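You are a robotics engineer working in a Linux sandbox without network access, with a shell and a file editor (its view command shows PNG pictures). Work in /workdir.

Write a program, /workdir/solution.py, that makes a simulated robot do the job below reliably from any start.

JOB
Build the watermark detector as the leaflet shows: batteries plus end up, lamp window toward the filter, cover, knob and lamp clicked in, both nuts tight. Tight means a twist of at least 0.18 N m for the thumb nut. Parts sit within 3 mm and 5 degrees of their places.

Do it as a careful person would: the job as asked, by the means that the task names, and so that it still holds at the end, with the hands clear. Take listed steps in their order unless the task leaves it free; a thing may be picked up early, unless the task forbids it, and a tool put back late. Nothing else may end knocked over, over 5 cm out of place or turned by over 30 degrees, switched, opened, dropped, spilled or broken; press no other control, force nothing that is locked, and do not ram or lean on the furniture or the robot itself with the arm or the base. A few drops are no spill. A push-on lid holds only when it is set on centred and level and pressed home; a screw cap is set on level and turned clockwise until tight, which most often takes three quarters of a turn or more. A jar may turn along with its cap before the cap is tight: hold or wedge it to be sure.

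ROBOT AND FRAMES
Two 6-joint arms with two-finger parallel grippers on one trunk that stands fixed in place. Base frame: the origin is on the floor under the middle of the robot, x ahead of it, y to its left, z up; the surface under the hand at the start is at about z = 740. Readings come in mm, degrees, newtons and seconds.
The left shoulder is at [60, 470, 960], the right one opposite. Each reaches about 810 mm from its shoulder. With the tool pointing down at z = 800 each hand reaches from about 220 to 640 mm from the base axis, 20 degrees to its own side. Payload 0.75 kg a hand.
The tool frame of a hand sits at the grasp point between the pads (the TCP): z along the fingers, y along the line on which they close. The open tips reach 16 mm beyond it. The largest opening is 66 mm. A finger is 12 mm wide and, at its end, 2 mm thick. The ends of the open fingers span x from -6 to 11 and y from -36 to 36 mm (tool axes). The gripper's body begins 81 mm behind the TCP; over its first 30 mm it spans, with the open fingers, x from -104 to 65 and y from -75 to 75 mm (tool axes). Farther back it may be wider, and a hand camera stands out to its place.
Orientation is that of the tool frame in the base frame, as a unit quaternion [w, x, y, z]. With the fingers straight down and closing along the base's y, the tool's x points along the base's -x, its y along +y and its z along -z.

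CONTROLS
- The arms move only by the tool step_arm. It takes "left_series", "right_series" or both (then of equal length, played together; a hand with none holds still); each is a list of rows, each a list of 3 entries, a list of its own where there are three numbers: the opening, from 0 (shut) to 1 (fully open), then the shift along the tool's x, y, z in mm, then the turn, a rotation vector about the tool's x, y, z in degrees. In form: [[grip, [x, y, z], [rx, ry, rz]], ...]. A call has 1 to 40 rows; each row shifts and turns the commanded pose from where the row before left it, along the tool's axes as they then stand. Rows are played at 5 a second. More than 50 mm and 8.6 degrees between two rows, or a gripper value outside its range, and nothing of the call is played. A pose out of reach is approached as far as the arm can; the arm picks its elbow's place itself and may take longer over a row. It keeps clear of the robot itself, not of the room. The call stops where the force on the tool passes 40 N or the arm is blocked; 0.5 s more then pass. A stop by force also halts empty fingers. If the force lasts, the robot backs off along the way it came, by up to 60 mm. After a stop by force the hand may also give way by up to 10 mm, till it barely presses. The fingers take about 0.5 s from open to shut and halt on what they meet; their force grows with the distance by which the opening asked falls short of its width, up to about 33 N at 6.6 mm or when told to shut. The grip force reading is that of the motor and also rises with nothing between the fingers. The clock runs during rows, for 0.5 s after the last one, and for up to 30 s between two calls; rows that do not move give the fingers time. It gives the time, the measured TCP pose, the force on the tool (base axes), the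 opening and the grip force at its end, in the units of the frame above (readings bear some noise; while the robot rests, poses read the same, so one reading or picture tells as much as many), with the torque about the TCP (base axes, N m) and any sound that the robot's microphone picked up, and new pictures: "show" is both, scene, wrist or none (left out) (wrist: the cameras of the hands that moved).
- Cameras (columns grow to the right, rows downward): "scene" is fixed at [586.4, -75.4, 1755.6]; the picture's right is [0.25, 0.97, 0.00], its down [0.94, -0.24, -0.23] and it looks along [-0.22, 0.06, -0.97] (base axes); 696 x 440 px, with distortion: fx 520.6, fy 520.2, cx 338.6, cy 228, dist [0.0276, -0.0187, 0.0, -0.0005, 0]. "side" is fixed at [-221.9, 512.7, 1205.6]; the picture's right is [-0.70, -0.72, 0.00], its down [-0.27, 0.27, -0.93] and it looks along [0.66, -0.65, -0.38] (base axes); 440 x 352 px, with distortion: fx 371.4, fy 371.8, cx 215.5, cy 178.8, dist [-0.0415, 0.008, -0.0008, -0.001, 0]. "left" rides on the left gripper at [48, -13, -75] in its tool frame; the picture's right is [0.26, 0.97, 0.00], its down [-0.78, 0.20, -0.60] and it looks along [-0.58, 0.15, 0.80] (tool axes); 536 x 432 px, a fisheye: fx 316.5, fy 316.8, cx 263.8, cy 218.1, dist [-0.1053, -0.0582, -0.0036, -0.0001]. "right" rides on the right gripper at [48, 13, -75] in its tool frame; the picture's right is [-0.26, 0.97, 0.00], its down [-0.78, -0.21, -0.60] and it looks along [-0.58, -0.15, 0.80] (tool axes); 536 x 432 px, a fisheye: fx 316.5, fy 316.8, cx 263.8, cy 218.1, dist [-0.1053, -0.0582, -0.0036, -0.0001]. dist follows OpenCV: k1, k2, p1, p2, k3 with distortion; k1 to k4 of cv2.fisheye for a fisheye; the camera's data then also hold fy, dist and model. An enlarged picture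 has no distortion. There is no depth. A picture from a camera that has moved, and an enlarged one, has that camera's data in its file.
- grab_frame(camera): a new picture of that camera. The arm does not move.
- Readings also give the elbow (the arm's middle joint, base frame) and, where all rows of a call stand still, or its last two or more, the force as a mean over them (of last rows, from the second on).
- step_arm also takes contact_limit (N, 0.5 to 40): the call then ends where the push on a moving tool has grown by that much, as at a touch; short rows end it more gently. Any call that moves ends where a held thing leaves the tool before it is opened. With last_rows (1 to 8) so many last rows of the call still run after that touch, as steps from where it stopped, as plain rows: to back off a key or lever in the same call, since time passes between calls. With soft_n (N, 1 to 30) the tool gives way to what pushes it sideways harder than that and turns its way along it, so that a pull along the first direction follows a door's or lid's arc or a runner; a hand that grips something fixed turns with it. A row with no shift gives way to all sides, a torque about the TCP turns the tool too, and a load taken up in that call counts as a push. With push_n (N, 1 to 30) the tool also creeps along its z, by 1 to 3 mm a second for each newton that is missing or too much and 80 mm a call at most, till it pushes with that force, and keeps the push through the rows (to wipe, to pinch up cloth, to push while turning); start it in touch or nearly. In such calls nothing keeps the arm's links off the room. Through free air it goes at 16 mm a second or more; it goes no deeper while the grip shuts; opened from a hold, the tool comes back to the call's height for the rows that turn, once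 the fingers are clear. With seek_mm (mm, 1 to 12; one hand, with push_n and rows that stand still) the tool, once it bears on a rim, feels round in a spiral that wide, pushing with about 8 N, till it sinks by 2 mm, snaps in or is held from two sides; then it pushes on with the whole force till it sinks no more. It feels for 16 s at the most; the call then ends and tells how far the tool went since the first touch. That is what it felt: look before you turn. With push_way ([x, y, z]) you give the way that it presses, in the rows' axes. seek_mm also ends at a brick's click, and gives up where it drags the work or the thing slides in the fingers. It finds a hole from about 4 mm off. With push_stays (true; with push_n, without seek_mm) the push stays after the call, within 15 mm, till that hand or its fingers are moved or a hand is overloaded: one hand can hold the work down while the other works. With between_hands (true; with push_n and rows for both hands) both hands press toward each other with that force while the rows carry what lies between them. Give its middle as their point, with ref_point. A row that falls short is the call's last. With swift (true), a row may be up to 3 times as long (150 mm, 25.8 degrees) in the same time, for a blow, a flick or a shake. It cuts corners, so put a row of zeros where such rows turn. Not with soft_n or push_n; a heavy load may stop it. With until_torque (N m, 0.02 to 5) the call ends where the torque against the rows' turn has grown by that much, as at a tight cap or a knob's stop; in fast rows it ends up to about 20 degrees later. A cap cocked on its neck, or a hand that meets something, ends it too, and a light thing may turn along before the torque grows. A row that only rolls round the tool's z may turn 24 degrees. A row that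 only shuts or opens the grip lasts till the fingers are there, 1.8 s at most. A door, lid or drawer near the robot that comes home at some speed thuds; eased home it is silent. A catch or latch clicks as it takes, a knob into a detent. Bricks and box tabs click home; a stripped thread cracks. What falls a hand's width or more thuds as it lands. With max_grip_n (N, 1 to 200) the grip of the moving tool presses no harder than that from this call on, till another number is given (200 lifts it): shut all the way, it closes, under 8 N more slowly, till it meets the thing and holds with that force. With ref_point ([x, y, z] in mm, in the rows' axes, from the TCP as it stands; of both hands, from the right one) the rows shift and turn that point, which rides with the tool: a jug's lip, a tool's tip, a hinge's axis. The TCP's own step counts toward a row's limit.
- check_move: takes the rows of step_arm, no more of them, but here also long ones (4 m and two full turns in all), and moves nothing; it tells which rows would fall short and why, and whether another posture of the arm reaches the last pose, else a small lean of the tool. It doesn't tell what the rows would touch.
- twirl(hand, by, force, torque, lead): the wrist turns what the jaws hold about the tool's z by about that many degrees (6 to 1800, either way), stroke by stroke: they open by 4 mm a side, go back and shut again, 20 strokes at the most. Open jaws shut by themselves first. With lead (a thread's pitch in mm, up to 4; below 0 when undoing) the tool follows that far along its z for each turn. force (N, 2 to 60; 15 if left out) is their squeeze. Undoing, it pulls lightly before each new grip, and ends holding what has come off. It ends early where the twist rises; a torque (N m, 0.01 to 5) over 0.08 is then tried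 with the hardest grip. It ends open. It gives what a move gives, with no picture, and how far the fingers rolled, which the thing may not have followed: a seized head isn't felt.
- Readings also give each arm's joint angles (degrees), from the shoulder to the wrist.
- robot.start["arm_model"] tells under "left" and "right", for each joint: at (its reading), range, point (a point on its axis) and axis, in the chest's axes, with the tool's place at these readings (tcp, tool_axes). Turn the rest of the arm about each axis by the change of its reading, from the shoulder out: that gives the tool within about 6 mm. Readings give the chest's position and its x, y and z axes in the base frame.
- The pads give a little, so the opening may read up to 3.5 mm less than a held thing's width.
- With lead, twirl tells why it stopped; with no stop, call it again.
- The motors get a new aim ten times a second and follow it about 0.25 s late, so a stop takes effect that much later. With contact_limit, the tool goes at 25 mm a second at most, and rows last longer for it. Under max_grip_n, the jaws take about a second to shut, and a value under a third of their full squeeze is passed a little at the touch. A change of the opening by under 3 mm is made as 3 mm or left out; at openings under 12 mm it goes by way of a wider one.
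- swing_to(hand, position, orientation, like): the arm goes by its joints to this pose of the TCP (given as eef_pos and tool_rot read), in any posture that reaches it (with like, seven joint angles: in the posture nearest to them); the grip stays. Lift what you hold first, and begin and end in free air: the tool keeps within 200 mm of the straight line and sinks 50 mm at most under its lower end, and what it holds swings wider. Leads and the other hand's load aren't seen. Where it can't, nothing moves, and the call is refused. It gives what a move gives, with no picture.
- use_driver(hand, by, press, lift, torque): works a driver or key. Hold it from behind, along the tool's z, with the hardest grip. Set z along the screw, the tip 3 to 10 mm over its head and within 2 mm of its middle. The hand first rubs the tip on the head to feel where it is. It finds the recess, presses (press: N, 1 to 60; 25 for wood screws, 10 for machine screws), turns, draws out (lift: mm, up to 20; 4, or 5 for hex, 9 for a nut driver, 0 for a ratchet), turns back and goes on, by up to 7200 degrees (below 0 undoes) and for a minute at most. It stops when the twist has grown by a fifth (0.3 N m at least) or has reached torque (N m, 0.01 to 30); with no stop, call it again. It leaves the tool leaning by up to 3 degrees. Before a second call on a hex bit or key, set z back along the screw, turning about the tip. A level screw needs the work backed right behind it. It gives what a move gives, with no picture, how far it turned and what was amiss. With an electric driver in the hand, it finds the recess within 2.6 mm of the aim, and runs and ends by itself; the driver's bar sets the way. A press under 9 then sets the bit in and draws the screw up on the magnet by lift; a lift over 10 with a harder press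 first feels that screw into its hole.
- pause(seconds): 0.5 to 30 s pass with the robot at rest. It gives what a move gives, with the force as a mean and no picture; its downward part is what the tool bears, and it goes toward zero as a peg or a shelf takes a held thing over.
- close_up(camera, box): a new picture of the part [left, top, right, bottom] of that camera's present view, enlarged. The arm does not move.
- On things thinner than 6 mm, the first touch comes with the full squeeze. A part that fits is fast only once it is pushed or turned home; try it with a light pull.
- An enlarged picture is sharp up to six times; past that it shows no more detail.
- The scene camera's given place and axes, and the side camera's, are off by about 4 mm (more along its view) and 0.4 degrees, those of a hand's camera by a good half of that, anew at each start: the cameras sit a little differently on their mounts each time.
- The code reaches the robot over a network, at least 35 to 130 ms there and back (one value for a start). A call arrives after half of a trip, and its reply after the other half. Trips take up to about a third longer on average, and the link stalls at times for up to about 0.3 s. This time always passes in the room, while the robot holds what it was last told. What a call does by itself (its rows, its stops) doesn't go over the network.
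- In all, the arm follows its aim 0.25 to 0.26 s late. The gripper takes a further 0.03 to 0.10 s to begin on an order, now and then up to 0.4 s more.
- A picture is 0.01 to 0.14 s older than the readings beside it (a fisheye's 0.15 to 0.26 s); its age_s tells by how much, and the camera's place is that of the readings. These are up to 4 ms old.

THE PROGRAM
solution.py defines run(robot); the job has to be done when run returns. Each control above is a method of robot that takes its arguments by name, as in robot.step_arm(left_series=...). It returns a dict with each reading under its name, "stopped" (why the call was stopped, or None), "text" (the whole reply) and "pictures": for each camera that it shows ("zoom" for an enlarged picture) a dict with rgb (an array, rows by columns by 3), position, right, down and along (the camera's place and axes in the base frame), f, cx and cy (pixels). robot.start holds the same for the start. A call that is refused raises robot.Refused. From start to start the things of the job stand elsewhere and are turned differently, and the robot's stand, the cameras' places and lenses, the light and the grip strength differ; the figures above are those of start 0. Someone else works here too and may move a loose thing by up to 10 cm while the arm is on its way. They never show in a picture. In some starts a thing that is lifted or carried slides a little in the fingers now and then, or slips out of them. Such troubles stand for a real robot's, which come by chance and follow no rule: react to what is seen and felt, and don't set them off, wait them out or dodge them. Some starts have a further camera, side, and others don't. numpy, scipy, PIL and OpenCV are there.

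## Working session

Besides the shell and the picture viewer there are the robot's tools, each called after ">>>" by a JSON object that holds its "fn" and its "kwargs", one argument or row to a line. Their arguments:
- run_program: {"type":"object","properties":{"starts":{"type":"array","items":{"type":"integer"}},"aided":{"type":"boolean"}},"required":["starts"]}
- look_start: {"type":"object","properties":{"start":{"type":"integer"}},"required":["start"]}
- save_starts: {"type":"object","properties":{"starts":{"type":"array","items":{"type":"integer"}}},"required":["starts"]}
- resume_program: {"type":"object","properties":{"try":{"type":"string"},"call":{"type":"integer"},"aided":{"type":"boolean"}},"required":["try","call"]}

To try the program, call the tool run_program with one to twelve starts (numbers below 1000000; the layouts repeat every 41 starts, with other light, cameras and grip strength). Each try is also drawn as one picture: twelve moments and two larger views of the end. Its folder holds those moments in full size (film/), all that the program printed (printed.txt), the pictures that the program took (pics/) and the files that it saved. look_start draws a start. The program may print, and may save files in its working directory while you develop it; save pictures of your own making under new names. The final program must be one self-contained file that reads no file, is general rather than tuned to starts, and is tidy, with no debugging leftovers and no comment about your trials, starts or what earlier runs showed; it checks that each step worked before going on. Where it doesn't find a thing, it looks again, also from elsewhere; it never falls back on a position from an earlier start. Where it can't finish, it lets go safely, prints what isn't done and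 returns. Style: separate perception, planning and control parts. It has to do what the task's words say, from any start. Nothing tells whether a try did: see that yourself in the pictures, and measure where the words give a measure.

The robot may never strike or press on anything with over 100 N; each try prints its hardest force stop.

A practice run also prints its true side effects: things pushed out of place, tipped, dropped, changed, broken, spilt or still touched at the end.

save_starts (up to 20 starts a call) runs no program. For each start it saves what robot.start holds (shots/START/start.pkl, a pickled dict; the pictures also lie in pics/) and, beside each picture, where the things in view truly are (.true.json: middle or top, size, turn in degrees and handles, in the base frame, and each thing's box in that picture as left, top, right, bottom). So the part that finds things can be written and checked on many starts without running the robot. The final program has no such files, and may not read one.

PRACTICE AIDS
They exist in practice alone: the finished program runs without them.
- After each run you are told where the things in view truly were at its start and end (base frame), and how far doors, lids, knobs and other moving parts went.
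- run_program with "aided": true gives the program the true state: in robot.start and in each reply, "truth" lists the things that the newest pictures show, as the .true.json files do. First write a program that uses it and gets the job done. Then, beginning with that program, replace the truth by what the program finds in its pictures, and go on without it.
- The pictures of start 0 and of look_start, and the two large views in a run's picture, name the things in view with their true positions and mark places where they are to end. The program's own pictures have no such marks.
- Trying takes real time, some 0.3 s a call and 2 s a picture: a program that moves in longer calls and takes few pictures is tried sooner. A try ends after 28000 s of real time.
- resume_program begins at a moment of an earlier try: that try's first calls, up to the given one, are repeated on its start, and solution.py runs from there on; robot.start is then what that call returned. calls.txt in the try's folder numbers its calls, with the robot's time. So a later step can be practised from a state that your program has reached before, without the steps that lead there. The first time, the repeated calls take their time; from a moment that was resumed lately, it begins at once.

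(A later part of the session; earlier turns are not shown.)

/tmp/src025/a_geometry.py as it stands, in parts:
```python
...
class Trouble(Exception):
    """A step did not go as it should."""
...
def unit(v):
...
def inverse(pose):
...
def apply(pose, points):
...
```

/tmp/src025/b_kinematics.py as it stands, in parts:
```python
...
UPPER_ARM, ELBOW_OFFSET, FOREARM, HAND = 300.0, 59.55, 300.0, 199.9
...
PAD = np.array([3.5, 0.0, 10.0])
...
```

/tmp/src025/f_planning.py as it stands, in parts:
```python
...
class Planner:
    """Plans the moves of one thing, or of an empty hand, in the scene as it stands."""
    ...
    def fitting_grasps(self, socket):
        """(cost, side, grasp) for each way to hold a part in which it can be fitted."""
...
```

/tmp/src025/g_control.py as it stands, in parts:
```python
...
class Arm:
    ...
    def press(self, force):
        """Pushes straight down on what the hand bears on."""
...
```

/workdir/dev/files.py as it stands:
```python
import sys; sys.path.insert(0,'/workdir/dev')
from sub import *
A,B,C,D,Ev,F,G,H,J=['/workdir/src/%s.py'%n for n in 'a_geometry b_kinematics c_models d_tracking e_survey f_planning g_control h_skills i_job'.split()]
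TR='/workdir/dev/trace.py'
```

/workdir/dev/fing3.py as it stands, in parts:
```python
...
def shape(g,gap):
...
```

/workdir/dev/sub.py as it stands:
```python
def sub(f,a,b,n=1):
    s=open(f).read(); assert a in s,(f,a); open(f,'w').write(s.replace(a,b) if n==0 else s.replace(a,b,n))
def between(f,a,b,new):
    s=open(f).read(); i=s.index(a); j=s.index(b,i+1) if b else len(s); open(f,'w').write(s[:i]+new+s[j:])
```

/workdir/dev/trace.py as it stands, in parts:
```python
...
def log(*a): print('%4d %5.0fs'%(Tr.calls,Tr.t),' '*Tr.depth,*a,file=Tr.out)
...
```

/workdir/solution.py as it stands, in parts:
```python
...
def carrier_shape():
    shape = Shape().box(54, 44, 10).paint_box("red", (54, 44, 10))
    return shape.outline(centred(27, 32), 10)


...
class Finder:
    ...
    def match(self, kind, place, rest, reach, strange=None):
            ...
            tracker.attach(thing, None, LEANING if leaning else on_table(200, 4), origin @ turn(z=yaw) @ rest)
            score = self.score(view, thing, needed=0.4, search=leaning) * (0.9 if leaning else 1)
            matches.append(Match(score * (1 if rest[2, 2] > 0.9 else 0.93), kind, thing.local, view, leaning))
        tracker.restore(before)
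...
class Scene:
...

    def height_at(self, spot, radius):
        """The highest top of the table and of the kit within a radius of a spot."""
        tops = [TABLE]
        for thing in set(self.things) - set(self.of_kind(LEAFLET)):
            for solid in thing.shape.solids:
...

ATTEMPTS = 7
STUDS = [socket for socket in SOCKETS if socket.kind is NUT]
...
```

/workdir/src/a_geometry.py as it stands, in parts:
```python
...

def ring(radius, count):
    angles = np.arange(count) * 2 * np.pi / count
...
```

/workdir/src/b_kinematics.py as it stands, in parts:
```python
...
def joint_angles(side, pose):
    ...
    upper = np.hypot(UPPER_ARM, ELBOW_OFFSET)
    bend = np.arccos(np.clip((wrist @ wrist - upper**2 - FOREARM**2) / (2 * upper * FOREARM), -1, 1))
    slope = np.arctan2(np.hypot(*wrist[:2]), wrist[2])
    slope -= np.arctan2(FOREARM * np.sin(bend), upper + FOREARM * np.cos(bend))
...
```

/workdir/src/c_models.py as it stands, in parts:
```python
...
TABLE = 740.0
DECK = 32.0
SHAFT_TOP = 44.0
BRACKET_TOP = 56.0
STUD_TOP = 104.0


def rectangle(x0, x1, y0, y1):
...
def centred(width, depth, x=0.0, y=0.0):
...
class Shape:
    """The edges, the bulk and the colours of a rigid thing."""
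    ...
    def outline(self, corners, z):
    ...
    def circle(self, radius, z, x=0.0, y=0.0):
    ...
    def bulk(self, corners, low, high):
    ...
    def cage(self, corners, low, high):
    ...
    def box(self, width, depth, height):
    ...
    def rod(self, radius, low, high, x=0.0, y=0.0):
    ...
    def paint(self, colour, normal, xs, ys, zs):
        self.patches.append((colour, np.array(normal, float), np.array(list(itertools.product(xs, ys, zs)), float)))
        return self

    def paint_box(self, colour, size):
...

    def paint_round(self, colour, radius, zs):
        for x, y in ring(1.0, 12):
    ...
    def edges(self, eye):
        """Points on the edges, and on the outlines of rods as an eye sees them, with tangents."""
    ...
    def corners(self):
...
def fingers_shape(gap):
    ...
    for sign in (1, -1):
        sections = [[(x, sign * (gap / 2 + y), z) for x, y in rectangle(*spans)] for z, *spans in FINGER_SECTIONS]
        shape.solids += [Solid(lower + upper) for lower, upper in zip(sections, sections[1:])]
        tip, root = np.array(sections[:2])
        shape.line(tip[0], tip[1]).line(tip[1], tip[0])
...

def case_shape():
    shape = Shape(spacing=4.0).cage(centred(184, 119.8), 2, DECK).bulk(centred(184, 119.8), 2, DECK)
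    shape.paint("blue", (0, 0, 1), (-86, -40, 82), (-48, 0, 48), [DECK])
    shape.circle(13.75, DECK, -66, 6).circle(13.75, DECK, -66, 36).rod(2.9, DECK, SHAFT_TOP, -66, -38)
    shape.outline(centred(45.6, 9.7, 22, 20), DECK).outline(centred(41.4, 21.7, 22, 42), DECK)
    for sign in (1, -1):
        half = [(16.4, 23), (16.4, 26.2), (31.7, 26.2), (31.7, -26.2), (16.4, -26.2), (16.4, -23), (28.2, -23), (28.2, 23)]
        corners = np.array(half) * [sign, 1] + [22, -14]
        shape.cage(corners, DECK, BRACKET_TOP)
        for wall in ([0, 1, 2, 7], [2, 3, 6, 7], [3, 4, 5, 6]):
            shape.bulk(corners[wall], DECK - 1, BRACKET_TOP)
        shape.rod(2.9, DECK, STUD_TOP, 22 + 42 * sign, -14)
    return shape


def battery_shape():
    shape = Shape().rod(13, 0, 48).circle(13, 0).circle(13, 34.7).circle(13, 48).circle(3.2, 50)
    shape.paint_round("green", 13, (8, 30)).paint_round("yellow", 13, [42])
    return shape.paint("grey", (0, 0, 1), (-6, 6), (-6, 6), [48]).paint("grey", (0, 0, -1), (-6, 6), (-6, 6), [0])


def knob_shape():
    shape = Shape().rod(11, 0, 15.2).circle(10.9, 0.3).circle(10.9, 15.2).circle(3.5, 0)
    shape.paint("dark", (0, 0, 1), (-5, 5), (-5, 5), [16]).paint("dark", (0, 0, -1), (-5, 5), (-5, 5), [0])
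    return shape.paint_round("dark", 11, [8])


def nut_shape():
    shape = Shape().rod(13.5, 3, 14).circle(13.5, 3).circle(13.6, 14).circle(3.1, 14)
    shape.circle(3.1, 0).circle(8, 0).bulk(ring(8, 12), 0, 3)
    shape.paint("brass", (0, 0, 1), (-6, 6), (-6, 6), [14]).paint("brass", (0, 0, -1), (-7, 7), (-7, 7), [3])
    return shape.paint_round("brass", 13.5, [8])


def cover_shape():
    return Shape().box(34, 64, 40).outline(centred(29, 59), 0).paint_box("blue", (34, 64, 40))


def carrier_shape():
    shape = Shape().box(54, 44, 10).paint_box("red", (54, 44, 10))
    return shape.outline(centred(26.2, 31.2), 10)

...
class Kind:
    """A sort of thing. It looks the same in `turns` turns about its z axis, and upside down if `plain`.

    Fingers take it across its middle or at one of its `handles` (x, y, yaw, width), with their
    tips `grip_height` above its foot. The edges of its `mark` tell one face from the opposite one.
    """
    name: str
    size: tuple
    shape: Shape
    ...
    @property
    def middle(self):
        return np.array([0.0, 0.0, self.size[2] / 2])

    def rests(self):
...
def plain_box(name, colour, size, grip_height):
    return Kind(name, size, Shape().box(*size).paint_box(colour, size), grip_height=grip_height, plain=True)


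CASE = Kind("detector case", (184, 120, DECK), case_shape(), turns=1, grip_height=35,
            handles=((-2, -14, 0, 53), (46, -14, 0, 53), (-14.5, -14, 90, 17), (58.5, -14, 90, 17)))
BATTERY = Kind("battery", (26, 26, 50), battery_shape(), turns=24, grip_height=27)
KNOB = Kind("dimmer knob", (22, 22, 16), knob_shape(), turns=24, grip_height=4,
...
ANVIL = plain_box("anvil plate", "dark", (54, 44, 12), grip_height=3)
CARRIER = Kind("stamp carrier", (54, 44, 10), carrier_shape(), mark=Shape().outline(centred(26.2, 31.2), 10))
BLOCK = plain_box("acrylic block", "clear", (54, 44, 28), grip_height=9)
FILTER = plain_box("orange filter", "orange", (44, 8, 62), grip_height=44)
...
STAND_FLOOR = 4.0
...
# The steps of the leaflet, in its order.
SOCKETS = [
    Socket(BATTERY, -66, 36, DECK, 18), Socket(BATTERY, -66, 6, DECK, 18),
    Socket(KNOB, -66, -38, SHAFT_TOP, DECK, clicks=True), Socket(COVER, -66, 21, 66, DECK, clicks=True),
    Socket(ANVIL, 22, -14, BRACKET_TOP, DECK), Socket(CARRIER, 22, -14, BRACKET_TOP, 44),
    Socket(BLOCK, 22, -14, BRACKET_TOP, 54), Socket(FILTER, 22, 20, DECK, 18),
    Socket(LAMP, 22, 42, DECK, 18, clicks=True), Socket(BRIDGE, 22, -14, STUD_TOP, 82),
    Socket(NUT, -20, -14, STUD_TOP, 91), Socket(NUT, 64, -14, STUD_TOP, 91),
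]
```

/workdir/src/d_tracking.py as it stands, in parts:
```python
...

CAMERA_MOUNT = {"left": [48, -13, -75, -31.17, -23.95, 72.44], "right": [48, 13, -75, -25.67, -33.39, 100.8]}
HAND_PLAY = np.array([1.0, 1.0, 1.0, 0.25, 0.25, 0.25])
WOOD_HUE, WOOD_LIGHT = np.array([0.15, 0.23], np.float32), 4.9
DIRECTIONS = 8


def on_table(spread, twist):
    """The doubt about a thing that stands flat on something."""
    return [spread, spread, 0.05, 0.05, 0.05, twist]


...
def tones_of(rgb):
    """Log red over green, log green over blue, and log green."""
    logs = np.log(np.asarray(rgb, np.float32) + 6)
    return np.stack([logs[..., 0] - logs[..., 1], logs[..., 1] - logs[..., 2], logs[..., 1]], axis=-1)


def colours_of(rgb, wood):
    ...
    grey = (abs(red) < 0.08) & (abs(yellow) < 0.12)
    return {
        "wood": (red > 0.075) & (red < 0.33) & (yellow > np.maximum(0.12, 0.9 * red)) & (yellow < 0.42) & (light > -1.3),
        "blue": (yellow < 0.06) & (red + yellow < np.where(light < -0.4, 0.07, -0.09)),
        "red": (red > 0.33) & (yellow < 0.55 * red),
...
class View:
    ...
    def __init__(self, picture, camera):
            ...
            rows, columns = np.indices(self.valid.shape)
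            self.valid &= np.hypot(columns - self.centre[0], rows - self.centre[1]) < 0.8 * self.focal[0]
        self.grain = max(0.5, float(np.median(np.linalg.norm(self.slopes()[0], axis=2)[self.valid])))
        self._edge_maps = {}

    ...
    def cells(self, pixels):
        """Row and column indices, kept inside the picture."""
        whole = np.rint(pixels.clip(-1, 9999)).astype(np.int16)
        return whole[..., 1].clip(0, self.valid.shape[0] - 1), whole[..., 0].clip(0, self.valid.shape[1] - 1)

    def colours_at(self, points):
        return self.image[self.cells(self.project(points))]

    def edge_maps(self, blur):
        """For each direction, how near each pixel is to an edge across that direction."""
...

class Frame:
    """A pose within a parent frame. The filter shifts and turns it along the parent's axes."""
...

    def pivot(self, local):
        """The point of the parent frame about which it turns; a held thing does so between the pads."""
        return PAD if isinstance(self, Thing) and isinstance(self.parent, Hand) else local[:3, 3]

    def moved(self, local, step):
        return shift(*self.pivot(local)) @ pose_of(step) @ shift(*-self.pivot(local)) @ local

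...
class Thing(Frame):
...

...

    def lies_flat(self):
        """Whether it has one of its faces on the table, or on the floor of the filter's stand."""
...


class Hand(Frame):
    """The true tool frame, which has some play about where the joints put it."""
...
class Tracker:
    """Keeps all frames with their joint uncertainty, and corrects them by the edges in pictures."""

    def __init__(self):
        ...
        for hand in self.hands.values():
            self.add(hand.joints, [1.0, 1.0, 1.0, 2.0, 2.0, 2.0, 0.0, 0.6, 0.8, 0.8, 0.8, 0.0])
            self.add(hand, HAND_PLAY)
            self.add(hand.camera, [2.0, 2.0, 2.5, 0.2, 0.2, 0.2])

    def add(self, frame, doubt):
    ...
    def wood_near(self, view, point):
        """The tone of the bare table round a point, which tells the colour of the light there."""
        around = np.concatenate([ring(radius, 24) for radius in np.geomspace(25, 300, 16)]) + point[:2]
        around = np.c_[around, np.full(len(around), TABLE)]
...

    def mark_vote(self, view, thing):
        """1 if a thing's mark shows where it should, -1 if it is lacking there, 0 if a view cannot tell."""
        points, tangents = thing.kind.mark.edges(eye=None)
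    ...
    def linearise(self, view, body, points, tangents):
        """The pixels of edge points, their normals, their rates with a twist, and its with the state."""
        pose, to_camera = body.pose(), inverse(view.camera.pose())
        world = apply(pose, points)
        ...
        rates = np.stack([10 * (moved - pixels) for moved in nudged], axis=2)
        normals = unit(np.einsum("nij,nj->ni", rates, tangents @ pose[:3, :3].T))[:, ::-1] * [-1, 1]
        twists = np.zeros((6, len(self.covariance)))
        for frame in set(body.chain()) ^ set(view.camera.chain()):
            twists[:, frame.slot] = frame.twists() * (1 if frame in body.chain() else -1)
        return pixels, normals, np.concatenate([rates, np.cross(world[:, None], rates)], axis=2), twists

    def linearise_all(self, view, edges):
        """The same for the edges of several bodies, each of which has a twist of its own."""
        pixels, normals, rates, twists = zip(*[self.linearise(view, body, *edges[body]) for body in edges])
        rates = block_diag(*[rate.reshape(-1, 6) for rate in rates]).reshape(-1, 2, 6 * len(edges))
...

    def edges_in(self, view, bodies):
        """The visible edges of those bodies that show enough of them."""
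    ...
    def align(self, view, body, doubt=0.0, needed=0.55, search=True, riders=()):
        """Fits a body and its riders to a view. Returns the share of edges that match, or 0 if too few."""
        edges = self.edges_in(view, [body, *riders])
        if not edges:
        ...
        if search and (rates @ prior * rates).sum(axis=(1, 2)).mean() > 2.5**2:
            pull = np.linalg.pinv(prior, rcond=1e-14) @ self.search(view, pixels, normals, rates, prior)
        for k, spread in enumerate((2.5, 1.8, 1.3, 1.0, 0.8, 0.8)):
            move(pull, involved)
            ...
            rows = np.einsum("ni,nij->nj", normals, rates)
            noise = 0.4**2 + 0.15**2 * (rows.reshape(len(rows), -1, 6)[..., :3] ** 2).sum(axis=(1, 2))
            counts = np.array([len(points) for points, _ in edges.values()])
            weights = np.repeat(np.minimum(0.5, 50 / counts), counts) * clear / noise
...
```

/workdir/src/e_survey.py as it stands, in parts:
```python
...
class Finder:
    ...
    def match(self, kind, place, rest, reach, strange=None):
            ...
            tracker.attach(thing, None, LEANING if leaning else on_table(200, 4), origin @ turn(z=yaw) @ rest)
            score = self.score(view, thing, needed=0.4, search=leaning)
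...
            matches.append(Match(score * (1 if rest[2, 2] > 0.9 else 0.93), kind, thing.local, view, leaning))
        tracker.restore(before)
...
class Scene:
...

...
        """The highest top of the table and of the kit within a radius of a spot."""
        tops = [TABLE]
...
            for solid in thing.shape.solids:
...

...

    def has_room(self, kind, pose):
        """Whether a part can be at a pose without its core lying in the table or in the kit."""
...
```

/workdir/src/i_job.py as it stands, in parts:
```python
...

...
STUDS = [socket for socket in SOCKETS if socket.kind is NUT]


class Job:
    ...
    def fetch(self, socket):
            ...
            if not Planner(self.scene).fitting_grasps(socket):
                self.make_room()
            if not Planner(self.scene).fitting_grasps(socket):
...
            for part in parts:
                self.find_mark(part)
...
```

View /workdir/view/m.jpg

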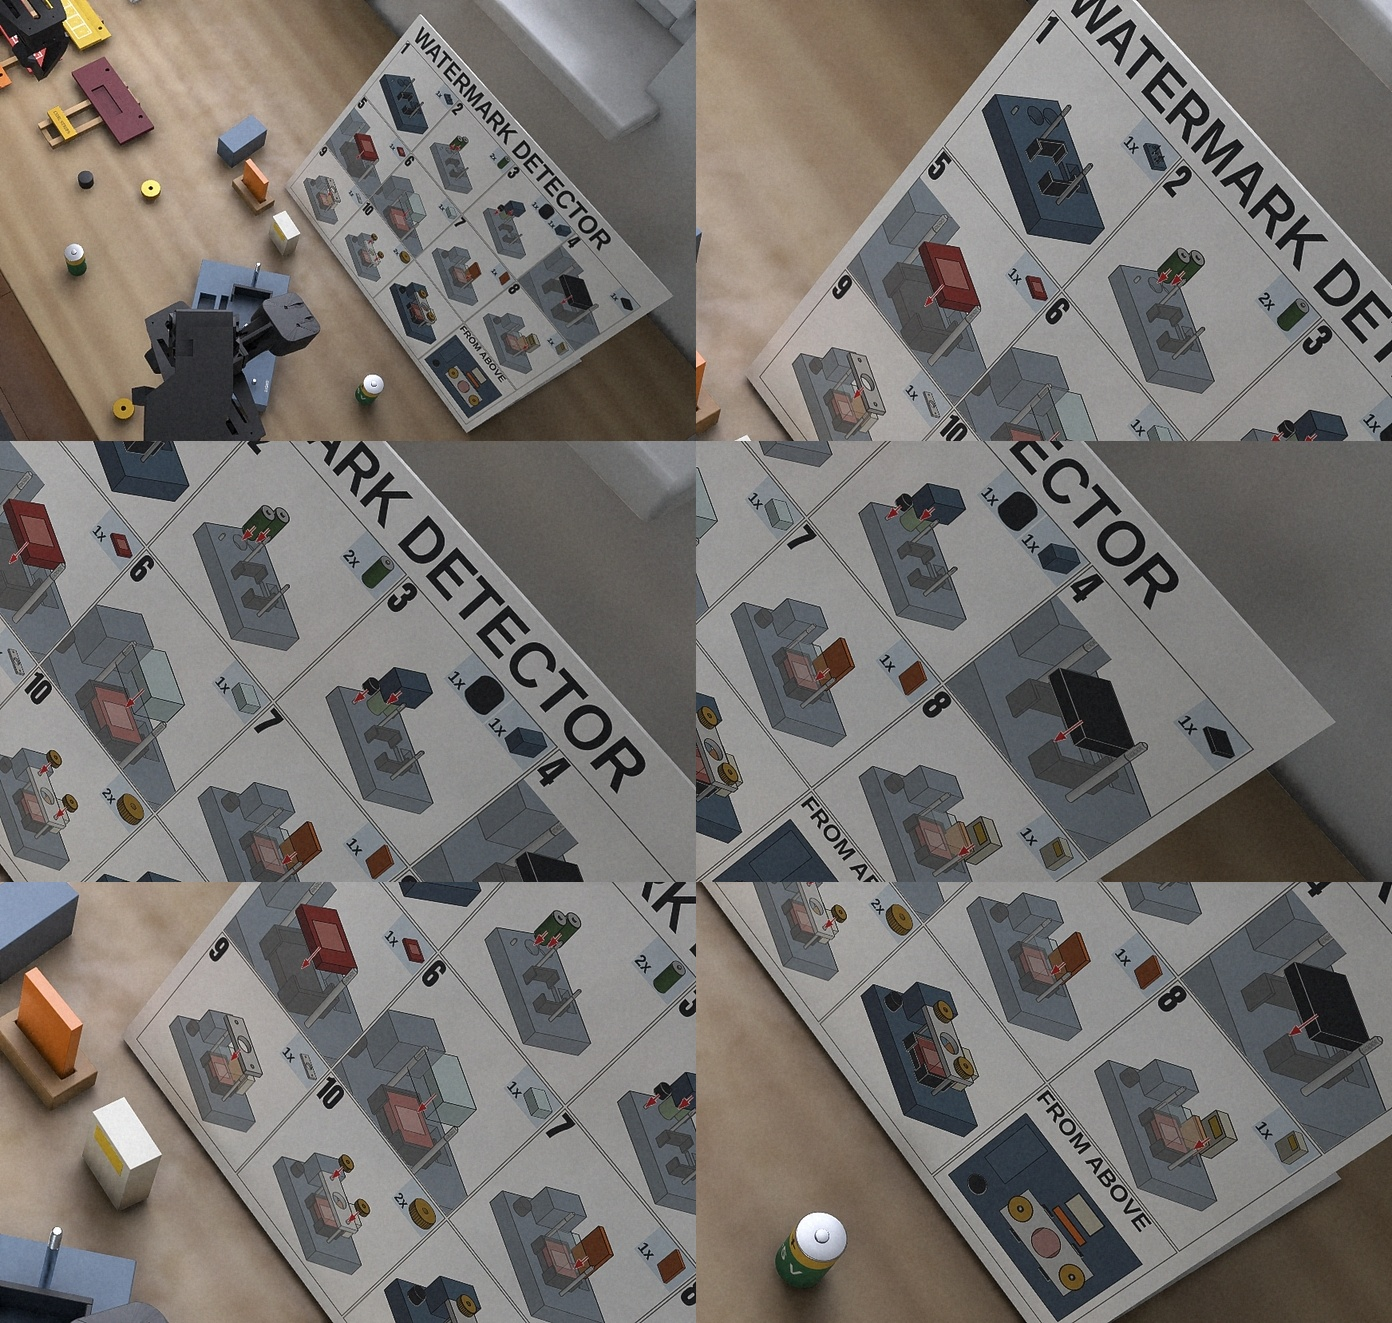

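View /workdir/view/a.jpg

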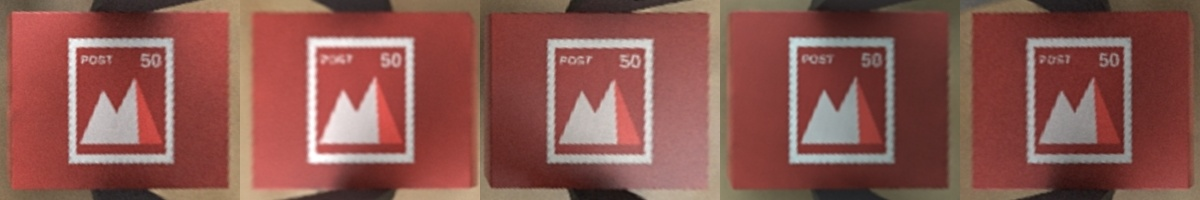

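```bash
cd /workdir; cat > /tmp/p3.py <<'E'
exec(open('/workdir/dev/files.py').read())
sub(C,'centred(27, 32)','centred(26.2, 31.2)',0)
sub(Ev,'''            score = self.score(view, thing, needed=0.4, search=leaning) * (0.9 if leaning else 1)
''','''            score = self.score(view, thing, needed=0.4, search=leaning)
            score *= 0.88 * self.scene.props_up(thing) if leaning else 1
''')
sub(Ev,'''    def height_at(self, spot, radius):
        """The highest top of the table and of the kit within a radius of a spot."""
        tops = [TABLE]
        for thing in set(self.things) - set(self.of_kind(LEAFLET)):''','''    def height_at(self, spot, radius, besides=None):
        """The highest top of the table and of the kit within a radius of a spot."""
        tops = [TABLE]
        for thing in set(self.things) - {besides, *self.of_kind(LEAFLET)}:''')
sub(Ev,'''    def has_room(self''','''    def props_up(self, part):
        """Whether there is something near a part on which it could lean."""
        height = self.height_at(part.middle()[:2], np.linalg.norm(part.kind.size) / 2, part)
        return height > max(TABLE, part.bottom() - 5)

    def has_room(self''')
between(D,'''    def lies_flat(self):''','''class Hand(''','''    def bottom(self):
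        return apply(self.pose(), self.shape.corners())[:, 2].min()

    def lies_flat(self):
        """Whether it has one of its faces on the table, or on the floor of the filter's stand."""
        return abs(self.pose()[2, :3]).max() > 0.999 and self.bottom() < TABLE + 2 * STAND_FLOOR


''')
sub(J,'''                self.make_room()
''','''                self.make_room()
            if not Planner(self.scene).fitting_grasps(socket):
                raise Trouble(f"no hand reaches the place of the {socket.kind.name}")
''')
sub(J,'ATTEMPTS = 7','ATTEMPTS = 9')
E
python3 /tmp/p3.py; cp -r src /tmp/src025; which black ruff yapf autopep8 pyflakes flake8 pylint; python3 -c "import black" 2>&1 | tail -1; for n in 100 110 120; do echo $n $(cat src/*.py | awk -v n=$n 'length>n' | wc -l); done
```

```text
ModuleNotFoundError: No module named 'black'
100 178
110 72
120 24which: no black in (/usr/local/sbin:/usr/local/bin:/usr/sbin:/usr/bin:/sbin:/bin)
which: no ruff in (/usr/local/sbin:/usr/local/bin:/usr/sbin:/usr/bin:/sbin:/bin)
which: no yapf in (/usr/local/sbin:/usr/local/bin:/usr/sbin:/usr/bin:/sbin:/bin)
which: no autopep8 in (/usr/local/sbin:/usr/local/bin:/usr/sbin:/usr/bin:/sbin:/bin)
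which: no pyflakes in (/usr/local/sbin:/usr/local/bin:/usr/sbin:/usr/bin:/sbin:/bin)
which: no flake8 in (/usr/local/sbin:/usr/local/bin:/usr/sbin:/usr/bin:/sbin:/bin)
which: no pylint in (/usr/local/sbin:/usr/local/bin:/usr/sbin:/usr/bin:/sbin:/bin)
```

```bash
cd /workdir; cat > /tmp/p4.py <<'E'
exec(open('/workdir/dev/files.py').read())
# ---------------- kinematics
sub(B,'''    bend = np.arccos(np.clip((wrist @ wrist - upper**2 - FOREARM**2) / (2 * upper * FOREARM), -1, 1))
''','''    stretch = (wrist @ wrist - upper**2 - FOREARM**2) / (2 * upper * FOREARM)
    bend = np.arccos(np.clip(stretch, -1, 1))
''')
# ---------------- models
sub(C,'''        self.patches.append((colour, np.array(normal, float), np.array(list(itertools.product(xs, ys, zs)), float)))
''','''        self.patches.append((colour, np.array(normal, float), lattice(xs, ys, zs)))
''')
sub(A,'''def ring(radius, count):''','''def lattice(*axes):
    """All the points that have one coordinate from each of some lists."""
    return np.array(list(itertools.product(*axes)), float)


def ring(radius, count):''')
sub(C,'''        sections = [[(x, sign * (gap / 2 + y), z) for x, y in rectangle(*spans)] for z, *spans in FINGER_SECTIONS]
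''','''        sections = [[(x, sign * (gap / 2 + y), z) for x, y in rectangle(*spans)]
                    for z, *spans in FINGER_SECTIONS]
''')
between(C,'''def case_shape():''','''def cover_shape():''','''def case_shape():
    """The body with its wells, shaft and slots, and a bracket and a stud at each end of the press."""
    body = centred(184, 119.8)
    shape = Shape(spacing=4.0).cage(body, 2, DECK).bulk(body, 2, DECK)
    shape.paint("blue", UP, (-86, -40, 82), (-48, 0, 48), [DECK])
    shape.circle(13.75, DECK, -66, 6).circle(13.75, DECK, -66, 36)
    shape.rod(2.9, DECK, SHAFT_TOP, -66, -38)
    shape.outline(centred(45.6, 9.7, 22, 20), DECK).outline(centred(41.4, 21.7, 22, 42), DECK)
    bracket = np.array([(16.4, 23), (16.4, 26.2), (31.7, 26.2), (31.7, -26.2),
                        (16.4, -26.2), (16.4, -23), (28.2, -23), (28.2, 23)])
    for sign in (1, -1):
        corners = bracket * [sign, 1] + [22, -14]
        shape.cage(corners, DECK, BRACKET_TOP)
        for wall in ([0, 1, 2, 7], [2, 3, 6, 7], [3, 4, 5, 6]):
            shape.bulk(corners[wall], DECK - 1, BRACKET_TOP)
        shape.rod(2.9, DECK, STUD_TOP, 22 + 42 * sign, -14)
    return shape


def battery_shape():
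    shape = Shape().rod(13, 0, 48).circle(13, 0).circle(13, 34.7).circle(13, 48).circle(3.2, 50)
    shape.paint_round("green", 13, (8, 30)).paint_round("yellow", 13, [42])
    return shape.paint_ends("grey", 6, 0, 48)


def knob_shape():
    shape = Shape().rod(11, 0, 15.2).circle(10.9, 0.3).circle(10.9, 15.2).circle(3.5, 0)
    return shape.paint_ends("dark", 5, 0, 16).paint_round("dark", 11, [8])


def nut_shape():
    shape = Shape().rod(13.5, 3, 14).circle(13.5, 3).circle(13.6, 14).circle(3.1, 14)
    shape.circle(3.1, 0).circle(8, 0).bulk(ring(8, 12), 0, 3)
    return shape.paint_ends("brass", 6.5, 3, 14).paint_round("brass", 13.5, [8])


''')
sub(C,'''STUD_TOP = 104.0
''','''STUD_TOP = 104.0
UP, DOWN = (0, 0, 1), (0, 0, -1)
''')
sub(C,'''    def paint_round(self, colour, radius, zs):''','''    def paint_ends(self, colour, spread, low, high):
        span = -spread, spread
        return self.paint(colour, UP, span, span, [high]).paint(colour, DOWN, span, span, [low])

    def paint_round(self, colour, radius, zs):''')
between(C,'''    """A sort of thing.''','''    name: str''','''    """A sort of thing.

    It looks the same in `turns` turns about its z axis, and also upside down if it is `plain`.
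    The edges of its `mark` tell one face from the opposite one. Fingers take it across its middle
    or at one of its `handles` (x, y, yaw, width), with their tips `grip_height` above its foot.
    """
''')
sub(C,'''    return Kind(name, size, Shape().box(*size).paint_box(colour, size), grip_height=grip_height, plain=True)
''','''    shape = Shape().box(*size).paint_box(colour, size)
    return Kind(name, size, shape, grip_height=grip_height, plain=True)
''')
sub(C,'''            handles=((-2, -14, 0, 53), (46, -14, 0, 53), (-14.5, -14, 90, 17), (58.5, -14, 90, 17)))''','''            handles=((-2, -14, 0, 53), (46, -14, 0, 53),
                     (-14.5, -14, 90, 17), (58.5, -14, 90, 17)))''')
sub(C,'''carrier_shape(), mark=''','''carrier_shape(),
               mark=''')
between(C,'''SOCKETS = [''',None,'''SOCKETS = [
    Socket(BATTERY, -66, 36, DECK, 18),
    Socket(BATTERY, -66, 6, DECK, 18),
    Socket(KNOB, -66, -38, SHAFT_TOP, DECK, clicks=True),
    Socket(COVER, -66, 21, 66, DECK, clicks=True),
    Socket(ANVIL, 22, -14, BRACKET_TOP, DECK),
    Socket(CARRIER, 22, -14, BRACKET_TOP, 44),
    Socket(BLOCK, 22, -14, BRACKET_TOP, 54),
    Socket(FILTER, 22, 20, DECK, 18),
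    Socket(LAMP, 22, 42, DECK, 18, clicks=True),
    Socket(BRIDGE, 22, -14, STUD_TOP, 82),
    Socket(NUT, -20, -14, STUD_TOP, 91),
    Socket(NUT, 64, -14, STUD_TOP, 91),
]
STUDS = [socket for socket in SOCKETS if socket.kind is NUT]


''')
sub(J,'''STUDS = [socket for socket in SOCKETS if socket.kind is NUT]
''','')
# ---------------- tracking
sub(D,'''    logs = np.log(np.asarray(rgb, np.float32) + 6)
    return np.stack([logs[..., 0] - logs[..., 1], logs[..., 1] - logs[..., 2], logs[..., 1]], axis=-1)
''','''    red, green, blue = np.moveaxis(np.log(np.asarray(rgb, np.float32) + 6), -1, 0)
    return np.stack([red - green, green - blue, green], axis=-1)
''')
sub(D,'''    return {
        "wood": (red > 0.075) & (red < 0.33) & (yellow > np.maximum(0.12, 0.9 * red)) & (yellow < 0.42) & (light > -1.3),
''','''    brown = (red > 0.075) & (red < 0.33) & (yellow > np.maximum(0.12, 0.9 * red)) & (yellow < 0.42)
    return {
        "wood": brown & (light > -1.3),
''')
sub(D,'''            self.valid &= np.hypot(columns - self.centre[0], rows - self.centre[1]) < 0.8 * self.focal[0]
        self.grain = max(0.5, float(np.median(np.linalg.norm(self.slopes()[0], axis=2)[self.valid])))
''','''            radii = np.hypot(columns - self.centre[0], rows - self.centre[1])
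            self.valid &= radii < 0.8 * self.focal[0]
        steepness = np.linalg.norm(self.slopes()[0], axis=2)
        self.grain = max(0.5, float(np.median(steepness[self.valid])))
''')
between(D,'''        whole = np.rint(pixels.clip(-1, 9999))''','''    def colours_at''','''        whole = np.rint(pixels.clip(-1, 9999)).astype(np.int16)
        height, width = self.valid.shape
        return whole[..., 1].clip(0, height - 1), whole[..., 0].clip(0, width - 1)

''')
between(D,'''    def edge_maps(self, blur):''','''class Frame:''','''    @functools.cached_property
    def edge_layers(self):
        """For each direction, how clearly each pixel lies on an edge across that direction."""
        across, down = self.slopes()
        steep = [np.linalg.norm(across * np.cos(angle) + down * np.sin(angle), axis=2)
                 for angle in np.linspace(0, np.pi, DIRECTIONS, endpoint=False, dtype=np.float32)]
        layers = []
        for k, layer in enumerate(steep):
            rival = np.maximum(1.5 * steep[k - DIRECTIONS // 2], cv2.blur(layer, (9, 9)))
            clear = np.clip((layer - rival - self.grain) / (2 + self.grain), 0, 1) * self.valid
            layers.append(cv2.dilate((255 * clear).astype(np.uint8), np.ones((3, 3))))
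        return layers

    def edge_maps(self, blur):
        if blur not in self._edge_maps:
            layers = [cv2.GaussianBlur(layer, (0, 0), blur) for layer in self.edge_layers]
            self._edge_maps[blur] = np.array(layers)
        return self._edge_maps[blur]

    def edge_scores(self, pixels, normals, rates, steps, blur):
        """How well pixels lie on edges after each of many steps, which move them at given rates."""
        angles = np.arctan2(normals[:, 1], normals[:, 0])
        layers = np.rint(angles / np.pi * DIRECTIONS).astype(int) % DIRECTIONS
        scores = []
        for some in np.array_split(steps, 1 + len(steps) // 700):
            moved = pixels + (some @ rates.reshape(-1, steps.shape[1]).T).reshape(len(some), -1, 2)
            nearness = self.edge_maps(blur)[(layers, *self.cells(moved))]
            scores.append(np.minimum(nearness * (max(1.0, blur / 1.8) / 255), 1.0).mean(axis=1))
        return np.concatenate(scores)

    def sample(self, pixels):
        return cv2.remap(self.image, pixels.astype(np.float32), None, cv2.INTER_CUBIC,
                         borderMode=cv2.BORDER_REPLICATE)

    def nearest_edges(self, pixels, normals, spread):
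        """The distance along each normal to the likeliest edge, and how clear that edge is."""
        reach = np.ceil(2.5 * spread) + 2
        steps = np.arange(-reach, reach + 0.1, 0.5)
        places = pixels[:, None] + steps[:, None] * normals[:, None]
        sideways = (normals[:, ::-1] * [1, -1])[:, None]
        profile = sum(self.sample(places + k * sideways) for k in (-1.5, 0.0, 1.5)) / 3
        steep = np.linalg.norm(profile[:, 2:] - profile[:, :-2], axis=2)
        before, here, after = steep[:, :-2], steep[:, 1:-1], steep[:, 2:]
        peak = (here > before) & (here >= after)
        bend = np.minimum(before - 2 * here + after, -1e-6)
        offsets = steps[2:-2] + peak * 0.25 * (before - after) / bend
        clear = peak * np.clip((here - 1.5 * self.grain) / (2.5 + self.grain), 0, 1)
        merit = clear * here**0.3 * np.exp(-0.22 * (offsets / spread) ** 2)
        best = np.arange(len(pixels)), merit.argmax(axis=1)
        return offsets[best], clear[best]


''')
sub(D,'''        """The point of the parent frame about which it turns; a held thing does so between the pads."""
        return PAD if isinstance(self, Thing) and isinstance(self.parent, Hand) else local[:3, 3]
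''','''        """The point of the parent frame about which it turns."""
        return local[:3, 3]
''')
sub(D,'''    def middle(self):
        return apply(self.pose(), self.kind.middle)
''','''    def pivot(self, local):
        return PAD if isinstance(self.parent, Hand) else local[:3, 3]

    def middle(self):
        return apply(self.pose(), self.kind.middle)
''')
sub(D,'''    """Keeps all frames with their joint uncertainty, and corrects them by the edges in pictures."""''','''    """Keeps all frames with their covariance, and corrects them by the edges in pictures."""''')
sub(D,'''            self.add(hand.joints, [1.0, 1.0, 1.0, 2.0, 2.0, 2.0, 0.0, 0.6, 0.8, 0.8, 0.8, 0.0])
            self.add(hand, HAND_PLAY)
            self.add(hand.camera, [2.0, 2.0, 2.5, 0.2, 0.2, 0.2])
''','''            self.add(hand.joints, OFFSET_DOUBT + SAG_DOUBT)
            self.add(hand, HAND_PLAY)
            self.add(hand.camera, MOUNT_DOUBT)
''')
between(D,'''CAMERA_MOUNT = ''','''WOOD_HUE''','''CAMERA_MOUNT = {"left": [48, -13, -75, -31.17, -23.95, 72.44],
                "right": [48, 13, -75, -25.67, -33.39, 100.8]}

# A doubt is a standard deviation for each freedom of a frame.
MOUNT_DOUBT = [2.0, 2.0, 2.5, 0.2, 0.2, 0.2]
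OFFSET_DOUBT = [1.0, 1.0, 1.0, 2.0, 2.0, 2.0]
SAG_DOUBT = [0.0, 0.6, 0.8, 0.8, 0.8, 0.0]
HAND_PLAY = np.array([1.0, 1.0, 1.0, 0.25, 0.25, 0.25])

''')
between(D,'''        around = np.concatenate([ring(radius, 24)''','''    def mark_vote''','''        rings = np.concatenate([ring(radius, 24) for radius in np.geomspace(25, 300, 16)])
        around = np.c_[rings + point[:2], np.full(len(rings), TABLE)]
        around = around[self.in_sight(view, Thing(TABLE_TOP, None, np.eye(4)), around)][:90]
        if not len(around):
            return np.r_[WOOD_HUE, WOOD_LIGHT]
        return np.median(tones_of(view.colours_at(around)), axis=0)

    def colour_score(self, view, thing):
        """The share of a thing's visible patches that have the colour they should."""
        eye = (inverse(thing.pose()) @ view.camera.pose())[:3, 3]
        patches = [(colour, point) for colour, normal, points in thing.shape.patches
                   for point in points if unit(eye - point) @ normal > 0.12]
        if not patches:
            return 0.0
        points = np.array([point for _, point in patches])
        wood = self.wood_near(view, thing.middle())
        colours = colours_of(view.colours_at(apply(thing.pose(), points)), wood)
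        right = np.array([colours[colour][k] for k, (colour, _) in enumerate(patches)])
        shown = self.in_sight(view, thing, points) & (right | ~colours["glare"])
        return right[shown].sum() / max(shown.sum(), 2)

''')
sub(D,'''"""1 if a thing's mark shows where it should, -1 if it is lacking there, 0 if a view cannot tell."""''','''"""1 if a thing's mark shows where it should, -1 if not, and 0 if the view cannot tell."""''')
sub(D,'''        """The pixels of edge points, their normals, their rates with a twist, and its with the state."""
''','''        """The pixels and normals of edge points, and how they change.

        Also returns the pixels' rates with a twist of the body against the camera,
        and that twist's rates with the filter's state.
        """
''')
sub(D,'''        normals = unit(np.einsum("nij,nj->ni", rates, tangents @ pose[:3, :3].T))[:, ::-1] * [-1, 1]
''','''        along = unit(np.einsum("nij,nj->ni", rates, tangents @ pose[:3, :3].T))
        rates = np.concatenate([rates, np.cross(world[:, None], rates)], axis=2)
''')
sub(D,'''        return pixels, normals, np.concatenate([rates, np.cross(world[:, None], rates)], axis=2), twists
''','''        return pixels, along[:, ::-1] * [-1, 1], rates, twists
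''')
between(D,'''        pixels, normals, rates, twists = zip(''','''    def edges_in''','''        each = [self.linearise(view, body, *edges[body]) for body in edges]
        pixels, normals, rates, twists = zip(*each)
        rates = block_diag(*[rate.reshape(-1, 6) for rate in rates]).reshape(-1, 2, 6 * len(edges))
        return np.concatenate(pixels), np.concatenate(normals), rates, np.concatenate(twists)

    def search(self, view, pixels, normals, rates, covariance):
        """Tries many twists within a covariance; returns the one that best lays pixels on edges."""
        values, vectors = np.linalg.eigh(covariance)
        root = vectors * np.sqrt(values.clip(0))
        some = slice(None, None, max(1, len(pixels) // 110))
        moves = (rates[some] @ root).reshape(-1, len(root))
        values, vectors = np.linalg.eigh(moves.T @ moves / len(moves))
        values, vectors = values[-6:].clip(1e-9), vectors[:, -6:]
        root, moves = root @ vectors, moves @ vectors
        count = int(np.clip(40 * np.sqrt(1 + values / 3).prod(), 300, 9000))
        tries = np.r_[np.zeros((1, 6)), 1.3 * self.random.standard_normal((count, 6))]
        for blur in (4.0, 4.0, 2.0, 2.0, 2.0):
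            scores = view.edge_scores(pixels[some], normals[some], moves, tries, blur)
            best = tries[np.argsort(0.002 * (tries**2).sum(axis=1) - scores)[:25]]
            strides = np.minimum(0.5, 0.35 * blur / np.sqrt(values))
            steps = strides * self.random.standard_normal((600, 6))
            tries = np.r_[best, np.repeat(best, 24, axis=0) + steps]
        return root @ best[0]

''')
sub(D,'''        """Fits a body and its riders to a view. Returns the share of edges that match, or 0 if too few."""
''','''        """Fits a body and its riders to a view, by an iterated update of the filter.

        Returns the share of their edges that match. If that is less than needed, or if the fit
        is out of all proportion to the doubts, it changes nothing and returns 0.
        """
''')
sub(D,'''            pull = np.linalg.pinv(prior, rcond=1e-14) @ self.search(view, pixels, normals, rates, prior)
''','''            twist = self.search(view, pixels, normals, rates, prior)
            pull = np.linalg.pinv(prior, rcond=1e-14) @ twist
''')
sub(D,'''            noise = 0.4**2 + 0.15**2 * (rows.reshape(len(rows), -1, 6)[..., :3] ** 2).sum(axis=(1, 2))
''','''            shifts = rows.reshape(len(rows), -1, 6)[..., :3]
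            noise = PIXEL_NOISE**2 + MODEL_NOISE**2 * (shifts**2).sum(axis=(1, 2))
''')
sub(D,'''DIRECTIONS = 8
''','''PIXEL_NOISE, MODEL_NOISE = 0.4, 0.15
DIRECTIONS = 8
''')
E
python3 /tmp/p4.py; awk 'length>100{print FILENAME":"FNR": "$0}' src/[a-d]*.py
```

```text
src/c_models.py:141:     """The body with its wells, shaft and slots, and a bracket and a stud at each end of the press."""
```

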